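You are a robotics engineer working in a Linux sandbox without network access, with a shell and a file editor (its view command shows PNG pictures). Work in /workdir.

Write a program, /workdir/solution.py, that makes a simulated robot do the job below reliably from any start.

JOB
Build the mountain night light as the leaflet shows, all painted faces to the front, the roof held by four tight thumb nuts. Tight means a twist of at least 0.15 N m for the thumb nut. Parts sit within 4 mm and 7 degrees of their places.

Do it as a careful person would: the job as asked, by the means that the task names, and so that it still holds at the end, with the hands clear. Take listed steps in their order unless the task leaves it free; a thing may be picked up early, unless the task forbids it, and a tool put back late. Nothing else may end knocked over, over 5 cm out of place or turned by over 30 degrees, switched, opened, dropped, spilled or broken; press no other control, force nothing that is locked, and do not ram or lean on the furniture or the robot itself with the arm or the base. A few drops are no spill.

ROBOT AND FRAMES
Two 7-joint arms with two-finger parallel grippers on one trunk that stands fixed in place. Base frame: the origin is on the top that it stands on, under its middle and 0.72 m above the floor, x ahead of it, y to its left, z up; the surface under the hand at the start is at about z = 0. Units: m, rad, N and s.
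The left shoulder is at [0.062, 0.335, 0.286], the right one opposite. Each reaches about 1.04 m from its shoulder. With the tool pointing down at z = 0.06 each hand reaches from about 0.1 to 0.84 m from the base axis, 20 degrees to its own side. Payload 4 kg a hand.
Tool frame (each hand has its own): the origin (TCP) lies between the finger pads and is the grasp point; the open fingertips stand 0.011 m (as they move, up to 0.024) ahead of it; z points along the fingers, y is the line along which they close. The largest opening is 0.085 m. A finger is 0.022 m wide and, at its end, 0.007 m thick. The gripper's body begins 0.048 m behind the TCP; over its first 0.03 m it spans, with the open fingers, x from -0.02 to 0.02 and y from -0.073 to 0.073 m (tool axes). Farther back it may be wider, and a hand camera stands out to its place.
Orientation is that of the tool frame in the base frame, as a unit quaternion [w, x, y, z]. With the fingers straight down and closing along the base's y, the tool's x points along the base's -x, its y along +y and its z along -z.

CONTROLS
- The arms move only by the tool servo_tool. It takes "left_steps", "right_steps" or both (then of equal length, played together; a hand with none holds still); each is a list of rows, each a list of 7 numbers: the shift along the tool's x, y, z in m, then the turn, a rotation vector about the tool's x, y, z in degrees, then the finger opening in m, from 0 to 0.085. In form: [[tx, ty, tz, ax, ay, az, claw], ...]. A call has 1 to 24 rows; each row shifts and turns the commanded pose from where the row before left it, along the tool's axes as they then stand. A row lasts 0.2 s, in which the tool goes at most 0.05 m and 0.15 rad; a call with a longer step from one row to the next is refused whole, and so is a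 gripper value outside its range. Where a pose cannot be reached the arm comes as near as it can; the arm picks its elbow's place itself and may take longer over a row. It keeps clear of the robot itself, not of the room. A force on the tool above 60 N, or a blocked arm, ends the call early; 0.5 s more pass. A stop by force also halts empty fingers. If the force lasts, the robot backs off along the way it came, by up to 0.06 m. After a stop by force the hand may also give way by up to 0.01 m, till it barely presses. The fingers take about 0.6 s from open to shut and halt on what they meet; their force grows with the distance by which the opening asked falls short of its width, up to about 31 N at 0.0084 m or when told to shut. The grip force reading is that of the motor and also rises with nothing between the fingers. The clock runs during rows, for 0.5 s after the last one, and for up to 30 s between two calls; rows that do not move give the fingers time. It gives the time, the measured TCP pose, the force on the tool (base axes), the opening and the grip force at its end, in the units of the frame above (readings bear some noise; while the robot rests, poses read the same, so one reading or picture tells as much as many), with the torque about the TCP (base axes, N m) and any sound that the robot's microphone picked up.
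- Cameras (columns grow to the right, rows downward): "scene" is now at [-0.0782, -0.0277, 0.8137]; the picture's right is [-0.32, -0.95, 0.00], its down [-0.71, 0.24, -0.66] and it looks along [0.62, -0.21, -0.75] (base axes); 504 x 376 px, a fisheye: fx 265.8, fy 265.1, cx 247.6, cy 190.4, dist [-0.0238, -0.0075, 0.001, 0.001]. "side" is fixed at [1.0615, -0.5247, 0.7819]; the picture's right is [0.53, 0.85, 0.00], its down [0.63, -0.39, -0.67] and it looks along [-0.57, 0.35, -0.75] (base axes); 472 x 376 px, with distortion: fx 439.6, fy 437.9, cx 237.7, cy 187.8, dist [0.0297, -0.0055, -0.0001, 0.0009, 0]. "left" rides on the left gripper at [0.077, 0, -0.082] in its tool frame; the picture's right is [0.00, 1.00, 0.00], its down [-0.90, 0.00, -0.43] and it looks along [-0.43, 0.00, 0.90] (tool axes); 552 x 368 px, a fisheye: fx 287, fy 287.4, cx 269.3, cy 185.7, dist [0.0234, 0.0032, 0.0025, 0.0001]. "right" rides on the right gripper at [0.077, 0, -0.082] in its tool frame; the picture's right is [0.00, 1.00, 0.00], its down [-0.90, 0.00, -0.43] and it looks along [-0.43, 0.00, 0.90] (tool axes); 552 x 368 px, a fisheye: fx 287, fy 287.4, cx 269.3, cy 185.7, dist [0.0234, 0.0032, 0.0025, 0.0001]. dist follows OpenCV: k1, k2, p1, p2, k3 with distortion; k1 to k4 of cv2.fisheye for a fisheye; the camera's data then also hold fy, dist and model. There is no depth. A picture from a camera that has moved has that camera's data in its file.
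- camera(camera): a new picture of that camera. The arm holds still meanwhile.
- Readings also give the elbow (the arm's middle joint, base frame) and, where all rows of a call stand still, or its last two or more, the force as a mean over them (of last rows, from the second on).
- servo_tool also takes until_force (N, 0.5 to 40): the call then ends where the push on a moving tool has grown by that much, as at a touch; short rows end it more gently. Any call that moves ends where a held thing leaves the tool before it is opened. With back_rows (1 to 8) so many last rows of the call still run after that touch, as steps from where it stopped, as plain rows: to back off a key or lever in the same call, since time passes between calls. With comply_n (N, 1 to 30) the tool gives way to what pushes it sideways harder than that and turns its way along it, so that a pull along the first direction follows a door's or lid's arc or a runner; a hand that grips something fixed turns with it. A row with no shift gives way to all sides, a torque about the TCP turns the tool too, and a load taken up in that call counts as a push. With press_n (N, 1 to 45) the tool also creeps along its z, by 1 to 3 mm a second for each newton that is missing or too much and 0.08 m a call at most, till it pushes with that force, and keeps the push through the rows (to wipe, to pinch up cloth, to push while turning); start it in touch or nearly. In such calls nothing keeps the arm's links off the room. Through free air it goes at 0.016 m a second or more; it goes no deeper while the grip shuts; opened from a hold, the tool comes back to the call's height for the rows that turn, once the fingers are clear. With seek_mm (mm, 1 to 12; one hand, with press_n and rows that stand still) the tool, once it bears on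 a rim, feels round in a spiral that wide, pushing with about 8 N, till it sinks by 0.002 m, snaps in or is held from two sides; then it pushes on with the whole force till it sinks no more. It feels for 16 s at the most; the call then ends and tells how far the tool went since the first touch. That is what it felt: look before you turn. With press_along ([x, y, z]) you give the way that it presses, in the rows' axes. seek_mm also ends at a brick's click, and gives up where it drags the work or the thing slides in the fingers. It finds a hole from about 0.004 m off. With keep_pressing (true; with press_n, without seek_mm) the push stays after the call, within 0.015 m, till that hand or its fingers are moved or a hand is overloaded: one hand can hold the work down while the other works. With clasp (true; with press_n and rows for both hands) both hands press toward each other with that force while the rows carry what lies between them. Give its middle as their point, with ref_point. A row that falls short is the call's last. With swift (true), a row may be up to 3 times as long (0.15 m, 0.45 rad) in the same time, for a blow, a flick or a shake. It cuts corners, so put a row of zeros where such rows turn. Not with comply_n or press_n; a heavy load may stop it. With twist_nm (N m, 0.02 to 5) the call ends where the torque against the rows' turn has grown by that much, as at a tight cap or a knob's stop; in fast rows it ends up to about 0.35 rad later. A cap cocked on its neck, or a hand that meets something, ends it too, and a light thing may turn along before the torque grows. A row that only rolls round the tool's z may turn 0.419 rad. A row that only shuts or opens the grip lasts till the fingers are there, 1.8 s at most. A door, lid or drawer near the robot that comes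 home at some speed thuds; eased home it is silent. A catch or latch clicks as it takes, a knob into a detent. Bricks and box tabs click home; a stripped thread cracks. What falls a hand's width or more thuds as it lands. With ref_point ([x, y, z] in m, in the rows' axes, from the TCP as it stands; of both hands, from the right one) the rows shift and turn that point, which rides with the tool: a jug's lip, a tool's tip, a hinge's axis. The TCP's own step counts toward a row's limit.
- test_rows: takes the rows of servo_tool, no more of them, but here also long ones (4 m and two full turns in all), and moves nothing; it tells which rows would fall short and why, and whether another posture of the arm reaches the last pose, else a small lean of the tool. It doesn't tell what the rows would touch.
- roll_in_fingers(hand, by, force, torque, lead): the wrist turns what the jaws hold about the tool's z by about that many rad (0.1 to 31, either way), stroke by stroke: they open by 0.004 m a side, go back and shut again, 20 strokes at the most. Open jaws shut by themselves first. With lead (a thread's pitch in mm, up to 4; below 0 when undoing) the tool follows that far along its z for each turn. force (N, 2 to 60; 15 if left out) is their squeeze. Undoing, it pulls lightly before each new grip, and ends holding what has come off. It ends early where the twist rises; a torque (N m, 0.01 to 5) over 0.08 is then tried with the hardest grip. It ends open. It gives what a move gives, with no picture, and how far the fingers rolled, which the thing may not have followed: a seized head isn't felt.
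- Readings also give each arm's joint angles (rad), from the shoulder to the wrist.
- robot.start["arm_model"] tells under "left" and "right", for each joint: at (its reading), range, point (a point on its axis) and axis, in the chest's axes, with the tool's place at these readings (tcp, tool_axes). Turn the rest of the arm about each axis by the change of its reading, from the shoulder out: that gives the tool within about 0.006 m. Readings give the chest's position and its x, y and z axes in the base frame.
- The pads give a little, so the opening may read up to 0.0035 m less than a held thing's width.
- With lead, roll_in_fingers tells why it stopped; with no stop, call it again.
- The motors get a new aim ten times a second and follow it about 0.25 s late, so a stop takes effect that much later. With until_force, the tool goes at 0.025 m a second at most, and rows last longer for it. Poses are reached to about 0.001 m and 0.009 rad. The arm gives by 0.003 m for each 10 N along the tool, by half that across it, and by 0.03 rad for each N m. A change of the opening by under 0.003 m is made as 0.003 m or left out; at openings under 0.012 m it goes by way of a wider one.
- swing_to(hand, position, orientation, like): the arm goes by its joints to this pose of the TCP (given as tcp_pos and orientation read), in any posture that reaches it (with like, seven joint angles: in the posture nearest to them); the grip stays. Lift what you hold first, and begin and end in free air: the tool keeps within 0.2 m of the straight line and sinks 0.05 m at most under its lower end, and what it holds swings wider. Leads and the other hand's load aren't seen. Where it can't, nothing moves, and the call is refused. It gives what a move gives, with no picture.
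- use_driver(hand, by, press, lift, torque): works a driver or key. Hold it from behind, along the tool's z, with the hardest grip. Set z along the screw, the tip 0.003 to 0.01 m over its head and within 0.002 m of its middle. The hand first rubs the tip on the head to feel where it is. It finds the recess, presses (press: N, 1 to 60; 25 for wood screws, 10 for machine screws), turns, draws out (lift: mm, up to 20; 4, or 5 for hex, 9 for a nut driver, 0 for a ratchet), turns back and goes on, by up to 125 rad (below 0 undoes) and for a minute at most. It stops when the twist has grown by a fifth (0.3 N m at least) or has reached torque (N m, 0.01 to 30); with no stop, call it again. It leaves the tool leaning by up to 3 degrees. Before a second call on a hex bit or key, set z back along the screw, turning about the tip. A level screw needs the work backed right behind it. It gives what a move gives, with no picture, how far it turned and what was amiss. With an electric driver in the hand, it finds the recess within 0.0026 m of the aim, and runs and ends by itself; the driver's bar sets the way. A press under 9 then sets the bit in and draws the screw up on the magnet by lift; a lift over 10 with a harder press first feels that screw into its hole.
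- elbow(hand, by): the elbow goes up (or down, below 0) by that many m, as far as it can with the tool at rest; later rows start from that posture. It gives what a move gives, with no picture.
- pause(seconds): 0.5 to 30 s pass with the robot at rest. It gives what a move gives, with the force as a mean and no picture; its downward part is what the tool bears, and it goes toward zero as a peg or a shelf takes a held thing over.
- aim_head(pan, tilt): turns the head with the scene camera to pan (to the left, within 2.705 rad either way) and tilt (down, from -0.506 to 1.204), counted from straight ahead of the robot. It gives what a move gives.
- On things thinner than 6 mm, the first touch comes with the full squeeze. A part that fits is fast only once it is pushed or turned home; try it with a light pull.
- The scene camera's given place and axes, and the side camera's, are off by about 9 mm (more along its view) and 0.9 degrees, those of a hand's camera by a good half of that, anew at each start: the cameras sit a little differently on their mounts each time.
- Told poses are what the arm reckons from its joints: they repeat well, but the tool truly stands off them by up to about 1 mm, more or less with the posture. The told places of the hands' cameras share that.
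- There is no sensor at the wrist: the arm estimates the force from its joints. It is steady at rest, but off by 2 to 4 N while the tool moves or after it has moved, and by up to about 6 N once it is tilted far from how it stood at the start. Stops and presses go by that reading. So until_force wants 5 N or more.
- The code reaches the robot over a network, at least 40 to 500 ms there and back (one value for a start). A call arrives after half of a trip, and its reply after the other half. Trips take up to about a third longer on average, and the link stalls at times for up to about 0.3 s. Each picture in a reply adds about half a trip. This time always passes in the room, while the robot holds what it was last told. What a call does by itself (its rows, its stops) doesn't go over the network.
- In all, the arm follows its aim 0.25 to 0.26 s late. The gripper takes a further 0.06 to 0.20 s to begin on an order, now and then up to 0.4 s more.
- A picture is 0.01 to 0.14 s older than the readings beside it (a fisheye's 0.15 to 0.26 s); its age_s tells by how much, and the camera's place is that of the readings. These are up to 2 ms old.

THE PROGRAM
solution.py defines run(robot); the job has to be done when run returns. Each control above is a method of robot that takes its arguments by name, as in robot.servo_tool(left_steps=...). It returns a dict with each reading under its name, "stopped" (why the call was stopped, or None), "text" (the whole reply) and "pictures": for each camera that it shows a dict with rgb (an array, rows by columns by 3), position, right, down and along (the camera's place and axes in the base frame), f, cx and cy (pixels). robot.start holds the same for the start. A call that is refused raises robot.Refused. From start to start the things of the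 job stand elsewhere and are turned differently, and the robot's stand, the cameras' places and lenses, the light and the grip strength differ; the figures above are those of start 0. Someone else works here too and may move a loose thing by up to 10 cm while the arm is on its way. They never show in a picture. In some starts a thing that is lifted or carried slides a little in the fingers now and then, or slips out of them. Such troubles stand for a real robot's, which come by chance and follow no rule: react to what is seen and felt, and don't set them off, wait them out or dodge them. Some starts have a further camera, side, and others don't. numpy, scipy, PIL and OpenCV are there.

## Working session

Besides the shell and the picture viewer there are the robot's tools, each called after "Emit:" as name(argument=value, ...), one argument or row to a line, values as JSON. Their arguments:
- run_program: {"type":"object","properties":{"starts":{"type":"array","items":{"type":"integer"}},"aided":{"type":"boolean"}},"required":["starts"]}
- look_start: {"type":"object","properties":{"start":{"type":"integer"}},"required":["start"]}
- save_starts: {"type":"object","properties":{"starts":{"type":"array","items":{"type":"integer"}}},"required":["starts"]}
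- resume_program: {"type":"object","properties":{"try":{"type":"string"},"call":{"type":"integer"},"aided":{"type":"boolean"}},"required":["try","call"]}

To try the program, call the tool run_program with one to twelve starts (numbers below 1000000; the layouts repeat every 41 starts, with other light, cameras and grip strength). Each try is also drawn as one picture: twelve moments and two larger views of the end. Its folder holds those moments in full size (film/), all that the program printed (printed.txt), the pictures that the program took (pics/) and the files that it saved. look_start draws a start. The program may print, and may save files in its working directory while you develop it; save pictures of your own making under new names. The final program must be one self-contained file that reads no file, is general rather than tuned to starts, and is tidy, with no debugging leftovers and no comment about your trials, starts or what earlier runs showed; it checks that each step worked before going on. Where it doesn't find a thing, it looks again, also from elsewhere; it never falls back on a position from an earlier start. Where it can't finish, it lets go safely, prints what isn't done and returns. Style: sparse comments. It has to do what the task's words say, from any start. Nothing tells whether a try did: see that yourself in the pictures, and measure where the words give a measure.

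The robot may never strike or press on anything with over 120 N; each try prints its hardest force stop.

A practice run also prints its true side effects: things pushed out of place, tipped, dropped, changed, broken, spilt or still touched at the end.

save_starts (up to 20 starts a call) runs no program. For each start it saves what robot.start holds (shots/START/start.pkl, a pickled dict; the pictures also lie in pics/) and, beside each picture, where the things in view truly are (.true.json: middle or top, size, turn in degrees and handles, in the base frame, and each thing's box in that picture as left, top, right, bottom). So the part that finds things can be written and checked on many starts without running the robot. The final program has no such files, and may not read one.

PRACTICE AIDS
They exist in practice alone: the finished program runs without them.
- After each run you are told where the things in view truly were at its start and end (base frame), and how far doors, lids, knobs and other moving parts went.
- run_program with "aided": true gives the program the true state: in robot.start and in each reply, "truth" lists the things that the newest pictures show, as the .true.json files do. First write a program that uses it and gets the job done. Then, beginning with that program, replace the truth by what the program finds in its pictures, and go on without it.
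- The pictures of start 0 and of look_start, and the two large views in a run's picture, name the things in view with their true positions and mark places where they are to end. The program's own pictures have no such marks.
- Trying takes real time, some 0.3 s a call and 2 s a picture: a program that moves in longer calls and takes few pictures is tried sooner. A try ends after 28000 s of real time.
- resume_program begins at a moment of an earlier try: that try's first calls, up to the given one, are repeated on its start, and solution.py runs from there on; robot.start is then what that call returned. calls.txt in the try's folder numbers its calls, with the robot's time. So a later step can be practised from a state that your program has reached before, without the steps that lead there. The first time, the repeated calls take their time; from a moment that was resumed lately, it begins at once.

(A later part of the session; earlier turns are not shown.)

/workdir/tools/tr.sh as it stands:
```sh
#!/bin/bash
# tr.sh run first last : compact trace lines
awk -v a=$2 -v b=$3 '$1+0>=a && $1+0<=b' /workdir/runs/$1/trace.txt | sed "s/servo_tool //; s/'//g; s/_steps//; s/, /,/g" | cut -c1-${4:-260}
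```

```bash
cd /workdir && sed -n '/== pine$/,$p' runs/027_start72/log.txt | grep -vE "refit|search|chose" | tr -s ' ' | cut -c1-125 | grep -vE "standing 0.[01]|== .*\+" | head -120; grep -c "thumb" runs/027_start57/trace.txt
```

```text
[72 142s] == pine
[80 153s] gripped [-0.65 -0.13 1.29 -0.05 -0.09 0.12] 4.0 28.1 [ 0.4 -1.3 1.8]
[83 157s] dropped at row 0
[83 157s] TROUBLE dropped on purpose
[110 192s] fallen 0.89 [ -54.93 -169.25 -32.39 165.77 0.73 -90.34] 1627
[110 192s] pick up 14 50.4 right False [ -0. -22.51 -1. -90. -90. 0. ] 18 [ 497.3 -182.3 24.03 -64.85 0.34 -179.27]
[110 192s] shove left 20 195 90 0
[115 220s] TROUBLE the hand cannot get at it
[142 256s] fallen 0.95 [ -64.34 -171.42 -32.4 164.41 0.43 -90.18] 918
[142 256s] pick up 14 50.23 right False [ -0. -22.51 -1. -90. -90. 0. ] 18 [ 491.5 -189.83 24.02 -66.22 0.18 -179.57]
[142 256s] shove left 20 195 90 0
[147 285s] TROUBLE the hand cannot get at it
[174 322s] fallen 0.93 [ -74.35 -173.3 -32.42 165.7 -0.45 -90.27] 609
[174 322s] pick up 12 50.26 right False [ -0. -22.51 -1. -90. -90. 0. ] 18 [ 495.75 -182.9 24. -64.93 0.27 179.55]
[180 358s] pinch -0.11 [-1.9 -1.4 5.4]
[182 360s] gripped [ 0.32 -0.2 -0.2 0.26 -0.13 0.04] 18.0 32.1 [-0.3 -0.9 0.2]
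[192 384s] pinch 1.81 [-1.6 2.3 2.1]
[194 386s] gripped [-0.1 -0.24 0.1 0.12 0.07 -0.04] 4.0 28.1 [-1.5 2.2 2.4]
[210 412s] in hand [-0.11 0.73] 0.74 [ 0.04 -0.29 0.65] 0.91 130
[220 430s] entry (0, 0) 5 [-0.51 0.05 -0.42] [ 0.9 -0.7 2.6]
[222 432s] == tent
[230 444s] gripped [ 0.05 -0.21 0.04 0.19 0.03 0.01] 4.0 27.8 [ 0.5 -0.5 1.2]
[233 448s] dropped at row 0
[233 448s] TROUBLE dropped on purpose
[260 485s] fallen 0.52 [ -4.51 -102.61 -15.66 -0.13 -2.28 -107.32] 1134
[260 485s] pick up 20 34.82 right False [ -0. -23.35 -9.61 -90. -74. -0. ] 28 [505.81 -87.26 43.38 129.2 1.32 177.71]
[267 523s] pinch -0.88 [-1.9 -0.1 6. ]
[269 525s] gripped [0.09 0.02 0.43 0.04 0.12 0.17] 0.0 25.6 [ 0.9 -1.2 -1. ]
[271 529s] TROUBLE the fingers did not close on it
[301 579s] fallen 0.58 [ 9.82 -99.7 -24.21 7.58 -1.33 -88.37] 1506
[301 579s] TROUBLE the hand cannot get at it
[328 631s] fallen 0.59 [ 9.95 -99.87 -24.05 7.92 -0.29 -89.82] 1485
[328 631s] TROUBLE the hand cannot get at it
[355 684s] fallen 0.59 [ 9.71 -99.58 -24.28 7.66 -0.13 -89.38] 1402
[355 684s] TROUBLE the hand cannot get at it
[382 736s] fallen 0.59 [ 9.66 -99.9 -24. 8. -0.18 -90.09] 1388
[382 736s] TROUBLE the hand cannot get at it
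[409 788s] fallen 0.58 [ 9.57 -99.53 -24.87 6.68 -0.13 -89.27] 1348
[409 788s] TROUBLE the hand cannot get at it
[436 841s] fallen 0.59 [ 10.05 -99.73 -24.27 8.36 0.17 -89.19] 1510
[436 841s] TROUBLE the hand cannot get at it
[439 859s] FAILED the hand cannot get at it
[439 859s] == cabin
[447 870s] gripped [ 0.19 -0.06 0.39 0.3 -0.16 -0.04] 4.0 27.6 [ 2.2 -0.8 1.6]
[450 873s] dropped at row 0
[450 873s] TROUBLE dropped on purpose
[477 909s] fallen 0.38 [ 61.07 -136.2 -0.28 -2.6 0.43 0.84] 1024
[477 909s] pick up 44 2.82 left True [ -2.54 0. 40.17 0. -6. 180. ] 4.0 [ 575.74 -71.08 73.81 36.69 -5.57 -179.15]
[481 934s] pinch 1.21 [ 0.8 -0.7 1.1]
[483 936s] gripped [ 0.1 -0.16 -0.49 0.07 0.1 0.23] 4.0 27.8 [ 0.8 -0.4 1.4]
[496 956s] in hand [-0.09 0.87] 0.75 [-0.53 -2.94 -0.29] 0.99 152
[506 974s] entry (0, 0) 5 [-0.17 0.02 -0.73] [ 0.4 -0.7 2.2]
[508 977s] == forest
[516 988s] gripped [-0.09 -0.38 0.2 -0.27 0.18 -0.19] 4.0 27.9 [ 1. -0.1 2.9]
[519 992s] dropped at row 1
[519 992s] TROUBLE dropped on purpose
[546 1028s] fallen 0.35 [-238.82 -84.06 -6.44 -0.15 -3.21 2.92] 838
[546 1028s] standing 0.42 [-0. -0.1 -0. 0. 0. 1. ]
[551 1052s] gripped [ 0.11 0.02 -0.4 0.04 0.01 0.36] 4.0 28.3 [ 0.6 -0.9 2. ]
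[564 1070s] in hand [-0.12 1.04] 0.85 [-0.21 -0.97 0.2 ] 0.81 730
[574 1087s] entry (0, 0) 5 [-0.11 -0.54 -0.61] [-0.1 0.2 3.7]
[576 1090s] == hill
[584 1103s] gripped [-0.59 0.36 -0.2 0.04 0.04 0.11] 4.0 28.3 [ 1.5 -0.3 2.7]
[595 1123s] entry (0, 0) 5 [ 0.38 -0.11 -0.21] [ 0.6 -0.6 2.4]
[597 1126s] == mountain
[605 1139s] gripped [-0.68 -0.25 -1.3 -0.31 -0.25 -0.03] 4.0 28.1 [ 2.1 -0.3 1.2]
[616 1158s] entry (0, 0) 5 [ 0.05 -0.3 0.09] [-1. 0. 2.4]
[618 1161s] == light bar
[626 1171s] gripped [-0.31 0.57 -0.69 0.07 0.23 -0.15] 15.2 31.5 [ 0.9 -1.5 1.7]
[637 1188s] entry (0, 0) 5 [ 0.91 -0.71 -0.32] [-0.3 -3.2 1.9]
[644 1197s] bar [ 0.66 0.4 -0.01 0.18 -1.23 -0. ] 1.0
[644 1197s] == sky
[652 1209s] gripped [-0.43 -0.62 -0.3 -0.17 -0.25 -0.03] 4.0 28.3 [ 0.6 -1.2 1. ]
[655 1213s] dropped at row 0
[655 1213s] TROUBLE dropped on purpose
[682 1250s] fallen 0.36 [-234.6 41.21 -2.69 1.75 -1.53 -20.38] 1261
[682 1250s] pick up 24 60.27 right False [ 74.04 0. 106.34 0. 60. 180. ] 4.0 [265.19 -44.98 132.85 11.12 52.95 144.71]
[685 1276s] TROUBLE a pose is out of reach
[689 1280s] TROUBLE a pose is out of reach
[693 1283s] TROUBLE a pose is out of reach
[697 1287s] TROUBLE a pose is out of reach
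[701 1290s] TROUBLE a pose is out of reach
[705 1294s] TROUBLE a pose is out of reach
[709 1297s] TROUBLE a pose is out of reach
[712 1300s] FAILED a pose is out of reach
[712 1300s] == left screen
[713 1300s] TROUBLE a pose is out of reach
[717 1304s] TROUBLE a pose is out of reach
[721 1307s] TROUBLE a pose is out of reach
[725 1311s] TROUBLE a pose is out of reach
[754 1354s] fallen 0.14 [-35.32 -62.49 44.12 -47.77 85.09 -44.58] 702
[775 1402s] fallen 0.27 [-183.95 -8.93 29.9 76.69 -89.3 -76.7 ] 2426
[796 1446s] fallen 0.2 [ -7.54 154.18 16.12 113.32 -80.37 -116.44] 3277
[817 1491s] fallen 0.22 [ 268.27 50.04 38.03 -106.5 -88.27 106.07] 1457
[817 1491s] pick up 118 30.35 right False [ 58.3 0. 88.16 -180. 90. 0. ] 4.0 [ 238.35 -181.71 122.35 39.39 0.16 179.32]
[823 1524s] pinch 1.55 [-0.2 -1. 1.1]
[825 1526s] gripped [-0.37 -0.06 -0.3 0.1 -0.14 0.06] 0.0 25.2 [ 0.6 -0.8 1.3]
[827 1530s] TROUBLE the fingers did not close on it
[856 1579s] fallen 0.26 [-186.51 -9.45 33.08 -83.92 -87.41 84.05] 1890
[877 1625s] fallen 0.13 [-65.52 -57.59 60.22 76.7 89.32 78.01] 864
[898 1669s] fallen 0.19 [-97.09 157.77 10.43 114.33 -80.03 63.11] 3109
[919 1713s] fallen 0.22 [266.46 50.03 38.34 -87.57 -88.76 87.3 ] 1530
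[919 1713s] TROUBLE the left screen is not in sight
[922 1731s] FAILED the left screen is not in sight
[922 1731s] == right screen
[930 1742s] gripped [-0.26 0.21 0.2 -0.08 0.15 0.07] 4.0 28.2 [ 0.6 -0.5 2. ]
[941 1763s] entry (0, 0) 5 [ 0.16 -0.17 0.09] [-1.2 -0.4 2.2]
[943 1766s] == pillar 1
[951 1777s] gripped [-0.34 0.13 0.3 0.03 -0.11 0.04] 16.1 31.8 [ 0.8 -0.8 2.8]
[959 1793s] entry (0, 0) 5 [ -0.05 -0.24 104.79] [-0.7 0. 2.7]
[962 1799s] == pillar 2
[970 1809s] gripped [ 0.04 -0.13 -0.1 -0.12 -0.11 0.04] 16.1 31.3 [ 0.1 -0.5 2.2]
[978 1824s] entry (0, 0) 5 [ -0.32 -0.03 105.19] [-1.2 0.1 2.8]
[981 1831s] == pillar 3
[989 1841s] gripped [-0.22 0.27 -0.4 0.03 0.19 0.18] 16.1 31.9 [-0.2 -1.2 2.1]
[997 1858s] entry (0, 0) 5 [ -0.22 -0.14 104.49] [-0.6 -0.9 3.6]
[1000 1865s] == pillar 4
[1008 1875s] gripped [ 0.3 0.22 1.1 -0.01 -0.04 -0.11] 16.1 31.8 [-0.1 0. 3.1]
[1011 1880s] dropped at row 1
[1011 1880s] TROUBLE dropped on purpose
0
```

```bash
cd /workdir && grep -l test_rows runs/*/calls.txt | head; grep -rn "test_rows" src*/ tools/ | head -3; bash tools/tr.sh 027_start72 683 690 480;  bash tools/tr.sh 027_start70 230 238 200; cat tools/kin.py
```

```text
runs/004_start0/calls.txt
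runs/008_start10/calls.txt
runs/008_start19/calls.txt
runs/009_start10/calls.txt
runs/010_start10/calls.txt
runs/011_start10/calls.txt
runs/012_start10/calls.txt
683 1269.5 {left: 20} [0.3801,0.5606,0.4005] [0.1,-1.0,1.1] [-0.04,-0.06,-0.05] 0.0849 0.0 [0.202,0.295,1.173,1.37,-0.276,1.651,-0.464] None ["left joints allow a turn about the tools z of: [3.665,-3.142]"]
684 1274.0 {right: 16} [0.4435,-0.0035,0.3586] [1.4,-1.0,-1.3] [0.11,0.06,-0.22] 0.0853 0.1 [0.7,0.468,-0.002,1.08,-0.002,1.593,-0.014] None ["right joints allow a turn about the tools z of: [3.316,-3.316]"]
685 1275.9 {right: 9} [0.3548,0.0,0.2595] [-1.6,-2.3,0.5] [0.34,-0.3,-0.04] 0.0139 0.0 [0.888,0.864,0.035,0.878,0.042,2.051,-0.264] None [right hand out of reach,approached as far as the arm can: row 6 (row 6: joint 6 at its end (1 is at the shoulder); short by 0.025 m and 0.122 rad),"right joints allow a turn about the tools z of: [2.967,-3.316]"]
686 1276.7 {left: 1} [0.38,0.5589,0.4001] [0.5,0.0,1.4] [-0.14,-0.01,0.03] 0.0849 0.2 [0.215,0.288,1.173,1.377,-0.267,1.644,-0.473] None ["left joints allow a turn about the tools z of: [3.665,-3.142]"]
687 1278.3 {right: 3} [0.3548,0.0007,0.2615] [-1.4,-3.4,-0.5] [0.55,-0.37,-0.3] 0.0139 0.1 [0.904,0.862,0.073,0.874,0.021,2.054,-0.248] None [right hand out of reach,approached as far as the arm can: row 1 (row 1: joint 6 at its end (1 is at the shoulder); short by 0.008 m and 0.0 rad),"right joints allow a turn about the tools z of: [2.967,-3.316]"]
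688 1279.2 elbow {hand: right,by: 0.2} [0.3548,0.0007,0.2612] [-1.5,-3.3,-0.6] [0.53,-0.28,-0.3] 0.0139 0.1 [0.904,0.862,0.073,0.874,0.021,2.054,-0.248] None [right hand out of reach,approached as far as the arm can: row 1]
689 1280.0 {right: 18} [0.3546,0.0007,0.2652] [-1.8,-1.0,-1.1] [0.14,-0.15,-0.14] 0.0139 0.0 [0.888,0.85,0.031,0.88,0.044,2.051,-0.267] None [right hand out of reach,approached as far as the arm can: row 1 (row 1: joint 6 at its end (1 is at the shoulder); short by 0.031 m and 0.0 rad),"right joints allow a turn about the tools z of: [2.967,-3.316]"]
690 1280.8 {left: 1} [0.3802,0.5602,0.4008] [0.6,-0.8,1.2] [0.06,-0.07,-0.08] 0.0849 0.1 [0.204,0.297,1.171,1.368,-0.271,1.653,-0.468] None ["left joints allow a turn about the tools z of: [3.665,-3.142]"]
230 517.2 {right: 9} [0.5517,-0.1306,0.1401] [-0.9,-0.2,0.0] [-0.1,-0.09,-0.26] 0.0041 30.3 [0.223,0.897,-0.246,1.07,0.086,1.468,0.227] None ["right joints allow a turn about the tools z of: [3.84,-3.
231 522.0 {right: 19} [0.4488,-0.0329,0.3206] [0.5,-2.3,-0.3] [0.35,0.15,0.04] 0.0041 30.2 [0.702,0.429,0.087,1.264,-0.04,1.445,-1.674] None ["right joints allow a turn about the tools z of: [1.571,-5
232 523.2 elbow {hand: right,by: 0.2} [0.4489,-0.0329,0.3201] [0.5,-2.2,-0.4] [0.34,0.14,0.03] 0.0041 30.7 [0.7,0.429,0.086,1.264,-0.042,1.445,-1.67] None [right hand out of reach,approached as far as
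233 526.5 {right: 11} [0.4499,-0.0339,0.3807] [-0.2,0.6,-2.4] [-0.26,0.15,0.08] 0.0041 30.5 [-0.061,0.41,-0.054,1.977,-1.422,1.398,-0.644] None ["right joints allow a turn about the tools z of: [2.269
234 527.7 elbow {hand: right,by: 0.2} [0.4497,-0.0337,0.3805] [-0.2,0.7,-2.3] [-0.28,0.14,0.06] 0.0041 30.4 [-0.061,0.41,-0.054,1.976,-1.421,1.398,-0.648] None [right hand out of reach,approached as f
235 533.5 {left: 24} [0.44,0.1526,0.3931] [-3.0,2.0,-0.7] [0.04,-0.17,0.29] 0.0204 0.1 [1.791,-1.002,1.223,2.157,0.134,0.445,0.941] None ["left joints allow a turn about the tools z of: [3.142,-5.236]
236 535.0 {left: 3} [0.4474,0.1027,0.3933] [-2.2,0.1,0.6] [0.42,-0.01,0.35] 0.0204 0.2 [2.119,-1.293,1.29,1.963,0.201,0.648,1.148] None ["left joints allow a turn about the tools z of: [2.793,-5.411]"
237 538.6 elbow {hand: left,by: 0.2} [0.4471,0.1024,0.3935] [-1.2,-0.8,0.8] [0.44,-0.03,0.28] 0.0204 0.1 [2.105,-0.712,1.904,1.969,-0.883,0.963,2.178] None []
238 540.0 {left: 2} [0.4488,0.0678,0.3865] [-2.0,-1.1,-0.3] [0.21,0.07,0.43] 0.0204 0.0 [2.194,-0.724,1.906,1.988,-0.937,0.871,2.213] None ["left joints allow a turn about the tools z of: [2.793,-5.41
import pickle,re,ast,glob,numpy as np
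from scipy.spatial.transform import Rotation as Ro
np.set_printoptions(suppress=True,precision=3,linewidth=170)
S=pickle.load(open('/workdir/shots/0/start.pkl','rb')); M=S['arm_model']; CH=np.array(S['chest position'])
def fk(side,q):
    m=M[side]; R=np.eye(3); p=np.zeros(3); ax=[]; pt=[]
    for i in range(7):
        a=np.array(m['axis'][i]); a=a/np.linalg.norm(a); c=np.array(m['point'][i])
        ax.append(R@a); pt.append(R@c+p)
        r=Ro.from_rotvec(a*(q[i]-m['at'][i])).as_matrix()
        p=p+R@(c-r@c); R=R@r
    t=R@np.array(m['tcp'])+p
    J=np.array([np.r_[np.cross(a,t-c),a] for a,c in zip(ax,pt)]).T
    return t+CH,R@np.array(m['tool_axes']).T,J,np.array(pt)+CH
def rows(run):
    out=[]; side='right'
    for l in open(f'/workdir/runs/{run}/trace.txt'):
        if l.startswith('    ') or 'servo_tool' not in l: continue
        side='left' if 'left_steps' in l else 'right'
        m=re.findall(r'\[[-\d., e]+\]',l)
        out.append((int(l.split()[0]),side,np.array(ast.literal_eval(m[0])),np.array(ast.literal_eval(m[3])),int(re.search(r"steps': (\d+)",l)[1])))
    return out
def swivel(side,q):
    t,R,J,P=fk(side,q); s,e,w=P[1],P[3],P[5]; u=(w-s)/np.linalg.norm(w-s)
    up=np.array([0,0,1.])-u*u[2]; up/=np.linalg.norm(up); left=np.cross(up,u); d=e-s
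    return np.degrees(np.arctan2(d@left,d@up))
```

```bash
cd /workdir; ls; wc -l src/*; cat /tmp/sub.py; cat tools/build.sh
```

```text
__pycache__
ba0.pkl
cal5.pkl
pics
runs
shots
solution.py
src
src_013
src_016
src_018
src_026
src_027
start0
tools
view
  275 src/10_core.py
  304 src/20_vision.py
  195 src/25_stray.py
  173 src/30_kit.py
  137 src/35_scene.py
  294 src/38_hands.py
  305 src/40_job.py
   12 src/90_run.py
   97 src/dev.py
   45 src/explore_lib.py
 1837 total
def sub(f,a,b):
    f='/workdir/src/'+f; s=open(f).read(); assert s.count(a)==1,(f,a,s.count(a)); open(f,'w').write(s.replace(a,b))
#!/bin/bash
# usage: build.sh final | build.sh '{"run":"007_start0","from":"hill","until":"sky"}'
cd /workdir
if [ "$1" = final ]; then cat src/[1-4]*.py src/90_run.py | grep -vE '^\s*(log\(|self\.dev_)' > solution.py
else cat src/[1-4]*.py src/dev.py > solution.py; echo "DEV=${1:-{\}}" >> solution.py; fi
python3 -m py_compile solution.py && wc -l solution.py
```

```bash
cd /workdir; cat src/10_core.py
```

```text
"""Builds the mountain night light in the leaflet's order."""
from contextlib import suppress
from copy import copy
from functools import cache
from itertools import permutations, product

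import cv2
import numpy as np
from scipy.ndimage import map_coordinates, maximum_filter
from scipy.optimize import least_squares
from scipy.spatial import KDTree
from scipy.spatial.distance import cdist
from scipy.spatial.transform import Rotation

MM = 0.001


class Trouble(Exception):
    """A step did not work."""


class Missing(Trouble):
    """Something was not found."""


class Pose:
    def __init__(self, p=(0, 0, 0), R=None):
        self.p = np.array(p, float)
        self.R = np.eye(3) if R is None else np.array(R, float)

    def __mul__(self, other):
        return Pose(self.p + self.R @ other.p, self.R @ other.R)

    def __call__(self, points):
        return np.asarray(points, float) @ self.R.T + self.p

    def inv(self):
        return Pose(-self.R.T @ self.p, self.R.T)

    def raised(self, millimetres):
        return Pose(self.p + [0, 0, millimetres * MM], self.R)

    def at_height(self, z):
        return Pose([self.p[0], self.p[1], z], self.R)

    @property
    def yaw(self):
        return float(np.degrees(np.arctan2(self.R[1, 0], self.R[0, 0])))


def rotvec(R):
    return Rotation.from_matrix(R).as_rotvec()


def place(x=0.0, y=0.0, z=0.0, yaw=0.0, pitch=0.0, roll=0.0):
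    """A pose from millimetres and degrees."""
    R = Rotation.from_euler("ZYX", [yaw, pitch, roll], degrees=True).as_matrix()
    return Pose(np.array([x, y, z]) * MM, R)


def nudge(v):
    """A small motion: three shifts in millimetres and a rotation vector in degrees."""
    return Pose(np.array(v[:3]) * MM, Rotation.from_rotvec(v[3:], degrees=True).as_matrix())


def apart(a, b):
    """The distance in millimetres and the angle in degrees between two poses."""
    return np.linalg.norm(a.p - b.p) / MM, np.degrees(np.linalg.norm(rotvec(a.R.T @ b.R)))


def wrap(angle, period=360.0):
    return (angle + period / 2) % period - period / 2


DOWN = place(roll=180)
TIP = 24.3
WRIST = np.array([0, 0, -0.3095])
NEAREST, FARTHEST = 0.26, 0.72
UPPER_ARM, FOREARM = 0.42, 0.315
TRAVEL = 200.0
LEANS = (0, 4, -4, 8, -8, 12, -12, 16, 20)
LENS = Pose([0.077, 0, -0.082], np.array([[0, 1, 0], [-0.9026, 0, -0.4304], [-0.4304, 0, 0.9026]]).T)
SIGHT = Pose(LENS.p).inv()


def tip_at(opening):
    """How far the fingertips stand ahead of the TCP."""
    return 11.0 + 57.15 * (np.sqrt(1 - ((opening / 2 - 5.7) / 57.15) ** 2) - 0.762)


class Arm:
    """One arm. Rows are relative to the commanded pose, so that pose is tracked as `aim`.

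    While it carries a `part`, `holding` is the jaws' width and `hold` is the tool's pose on the part.
    """

    def __init__(self, robot, side):
        self.robot, self.side = robot, side
        model = robot.start["arm_model"][side]
        self.shoulder = np.add(robot.start["chest position"], model["point"][1])
        self.sense = np.sign(np.dot(model["axis"][6], model["tool_axes"][2]))
        self.rest = place(380, 560 * np.sign(self.shoulder[1]), 400, 80 * np.sign(self.shoulder[1])) * DOWN
        self.read(robot.start)
        self.aim, self.claw = self.pose, 0.085
        self.mount = self.holding = self.part = self.hold = None

    def read(self, reply):
        get = lambda name: reply[f"{self.side}_{name}"]
        w, x, y, z = get("orientation")
        self.pose = Pose(get("tcp_pos"), Rotation.from_quat([x, y, z, w]).as_matrix())
        self.force = np.array(get("wrist_force"))
        self.twist, self.squeeze = get("torque")[2], get("grasp_force")
        self.joints = np.array(get("joint angles"))
        self.reversed = self.joints[1] < 0 and abs(self.joints[0]) > 1.0
        self.width = get("gripper_width") / MM
        self.reply = reply
        return reply

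    def heed(self, shift=0.5, turn=0.2):
        """Draws the aim toward the measured pose, which scatters round the commanded one."""
        off = Rotation.from_rotvec(turn * rotvec(self.aim.R.T @ self.pose.R))
        self.aim = Pose(self.aim.p + shift * (self.pose.p - self.aim.p), self.aim.R @ off.as_matrix())

    def strain(self, pose):
        """By how many millimetres a pose lies outside the arm's easy reach."""
        span = np.linalg.norm(pose(WRIST) - self.shoulder)
        return max(NEAREST - span, span - FARTHEST, 0.0) / MM

    def within_reach(self, pose, easy=False):
        """The nearest pose of the same height in reach; an easy one also keeps the elbow ahead of the shoulder."""
        way = pose(WRIST) - self.shoulder
        out = np.clip(np.linalg.norm(way), NEAREST, FARTHEST) ** 2 - way[2] ** 2
        if easy:
            out = max(out, (FOREARM + 0.06) ** 2 - (way[2] - UPPER_ARM) ** 2)
        stretch = np.sqrt(out) / np.hypot(*way[:2]) - 1
        return Pose(pose.p + way * [stretch, stretch, 0], pose.R)

    def turn_to(self, goal):
        """The turn about the vertical to a goal, the way round that the wrist allows, and the wrist's angle there."""
        here, there = (np.degrees(np.arctan2(*(pose(WRIST) - self.shoulder)[1::-1])) for pose in (self.aim, goal))
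        turn = wrap(goal.yaw - self.aim.yaw)
        joint = np.degrees(self.joints[6]) - self.sense * (turn - wrap(there - here))
        return turn + self.sense * (joint - wrap(joint)), wrap(joint)

    def slack(self, spot):
        """The heading over a spot at which the wrist is in the middle of its range."""
        return self.sense * self.turn_to(spot * DOWN)[1]

    def rows_to(self, goal, step=40.0, turn=8.0):
        start = self.aim
        spin = rotvec(start.R.T @ goal.R)
        distance, angle = apart(start, goal)
        n = max(1, int(np.ceil(max(distance / step, angle / turn) - 1e-6)))
        rows = []
        for i in range(n):
            R = start.R @ Rotation.from_rotvec(spin * i / n).as_matrix()
            rows.append([*(R.T @ (goal.p - start.p) / n), *np.degrees(spin / n), self.claw])
        self.aim = goal
        return rows

    def rows_round(self, angle, sink=0.0, step=12.0):
        """Rows that roll the tool clockwise about its own axis while it sinks by some millimetres."""
        n = max(1, round(abs(angle) / step))
        self.aim = self.aim * place(z=sink, yaw=angle)
        return [[0, 0, sink * MM / n, 0, 0, angle / n, self.claw]] * n

    def rows_still(self, opening, count=1):
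        self.claw = opening * MM
        return [[0, 0, 0, 0, 0, 0, self.claw]] * count

    def send(self, rows, **options):
        """Plays rows and tells whether the touch or twist that was asked for ended them."""
        stopped = ""
        for i in range(0, len(rows), 24):
            steps = [[float(v) for v in row] for row in rows[i:i + 24]]
            reply = self.read(self.robot.servo_tool(**{f"{self.side}_steps": steps}, **options))
            stopped = reply["stopped"]
            if stopped:
                self.heed(1.0, 0.0 if "as was asked" in stopped else 1.0)
                break
        if self.holding and self.width < self.holding - 2.5:
            self.holding = None
            self.part.trail.append(self.pose.p)
            raise Trouble("it slipped out of the fingers")
        if stopped and "asked" not in stopped:
            raise Trouble(stopped)
        if "out of reach" in self.reply["text"] and max(apart(self.aim, self.pose)) > 2.5:
            self.heed(1.0, 1.0)
            raise Trouble("a pose is out of reach")
        return bool(stopped)

    def move(self, *goals, step=40.0, turn=8.0):
        self.send([row for goal in goals for row in self.rows_to(goal, step, turn)])
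        self.heed()

    def feel(self, goal, force, step=1.0):
        """Goes toward a pose and tells whether the tool met something."""
        return self.send(self.rows_to(goal, step), until_force=force)

    def ease_off(self, spot, force, roll=0.0):
        """Ends a press on a spot, for which the commanded pose has sunk by up to a millimetre a newton."""
        clear = Pose(spot.p, self.aim.R).at_height(self.aim.p[2]).raised(force + 4)
        self.send(self.rows_to(clear, step=7) + self.rows_round(roll))
        self.aim = self.aim.at_height(self.pose.p[2])
        self.heed()

    def travel(self, goal, height=TRAVEL):
        """Rises to `height` millimetres, crosses over to a pose and comes down to it."""
        start = self.within_reach(self.aim.at_height(max(height * MM, self.aim.p[2])))
        end = self.within_reach(goal.at_height(max(height * MM, goal.p[2])))
        turn = self.turn_to(end)[0]
        lean = rotvec((place(yaw=turn).R @ start.R).T @ end.R)
        way = [Pose(start.p + (end.p - start.p) * s,
                    place(yaw=turn * s).R @ start.R @ Rotation.from_rotvec(lean * s).as_matrix())
               for s in np.linspace(0, 1, 2 + int(abs(turn) / 90))]
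        way = [self.aim, *way, goal]
        self.move(*[b for a, b in zip(way, way[1:]) if max(apart(a, b)) > 0.01] or [goal])

    def raise_elbow(self):
        with suppress(self.robot.Refused):
            self.read(self.robot.elbow(hand=self.side, by=0.2))

    def park(self):
        """Goes out of the way, and turns the shoulder back if it has come to face the rear."""
        self.travel(self.rest, 400 if self.holding else 330)
        if self.reversed:
            like = wrap(self.joints * [1, -1, 1, 1, 1, 1, 1] + [np.pi, 0, np.pi, 0, 0, 0, 0], 2 * np.pi)
            quaternion = np.roll(Rotation.from_matrix(self.rest.R).as_quat(), 1)
            with suppress(self.robot.Refused):
                self.read(self.robot.swing_to(hand=self.side, position=self.rest.p.tolist(),
                                              orientation=quaternion.tolist(), like=like.tolist()))
        self.heed(1.0, 1.0)

    def jaws(self, opening):
        self.holding = None
        self.send(self.rows_still(opening, 3))

    def grasp(self, width, doubt=1.5):
        self.jaws(0)
        log("  gripped", show(self.aim.inv() * self.pose), self.width, self.squeeze, self.force)
        if self.width < 2 or abs(self.width - width) > doubt:
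            self.jaws(min(max(self.width + 4, width + 10), 85))
            raise Trouble("the fingers did not close on it")
        self.holding = self.width
        self.heed()

    def look(self):
        self.read(self.robot.pause(seconds=0.5))
        self.heed(0.5, 0.3)
        picture = self.robot.camera(camera=self.side)["pictures"][self.side]
        shot = Shot(picture, self.mount or Pose(), self.pose, self.width)
        if self.holding:
            shot.blockers.append(Box(self.pose * self.hold.inv(), *self.part.box))
        return shot

    def look_at(self, spot, height, leans=LEANS):
        """A picture from `height` millimetres over a spot, with the hand heading as the spot does."""
        poses = [spot * place(z=height, pitch=-lean) * DOWN * SIGHT for lean in leans]
        pose = min((pose.at_height(max(pose.p[2], TRAVEL * MM)) for pose in poses), key=self.strain)
        self.travel(self.within_reach(pose, easy=True))
        return self.look()

    def look_closely(self, point):
        """Pictures of a place from all sides."""
        spot = place(*point[:2] / MM, 25, np.degrees(np.arctan2(*(point - self.shoulder)[1::-1])))
        middle, shots, self.claw = self.slack(spot), [], 85 * MM
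        for yaw in (-140, -70, 0, 70, 140):
            poses = [spot * place(pitch=lean) * place(yaw=middle + yaw) * place(130, 0, 270) * DOWN * SIGHT
                     for lean in (0, 6, -6, 12, -12, 18, 24)]
            poses = [pose.at_height(max(pose.p[2], TRAVEL * MM)) for pose in poses]
            pose = min(poses, key=lambda pose: round(apart(pose, self.within_reach(pose, easy=True))[0]))
            self.travel(self.within_reach(pose, easy=True))
            self.raise_elbow()
            shots.append(self.look())
        return shots
```

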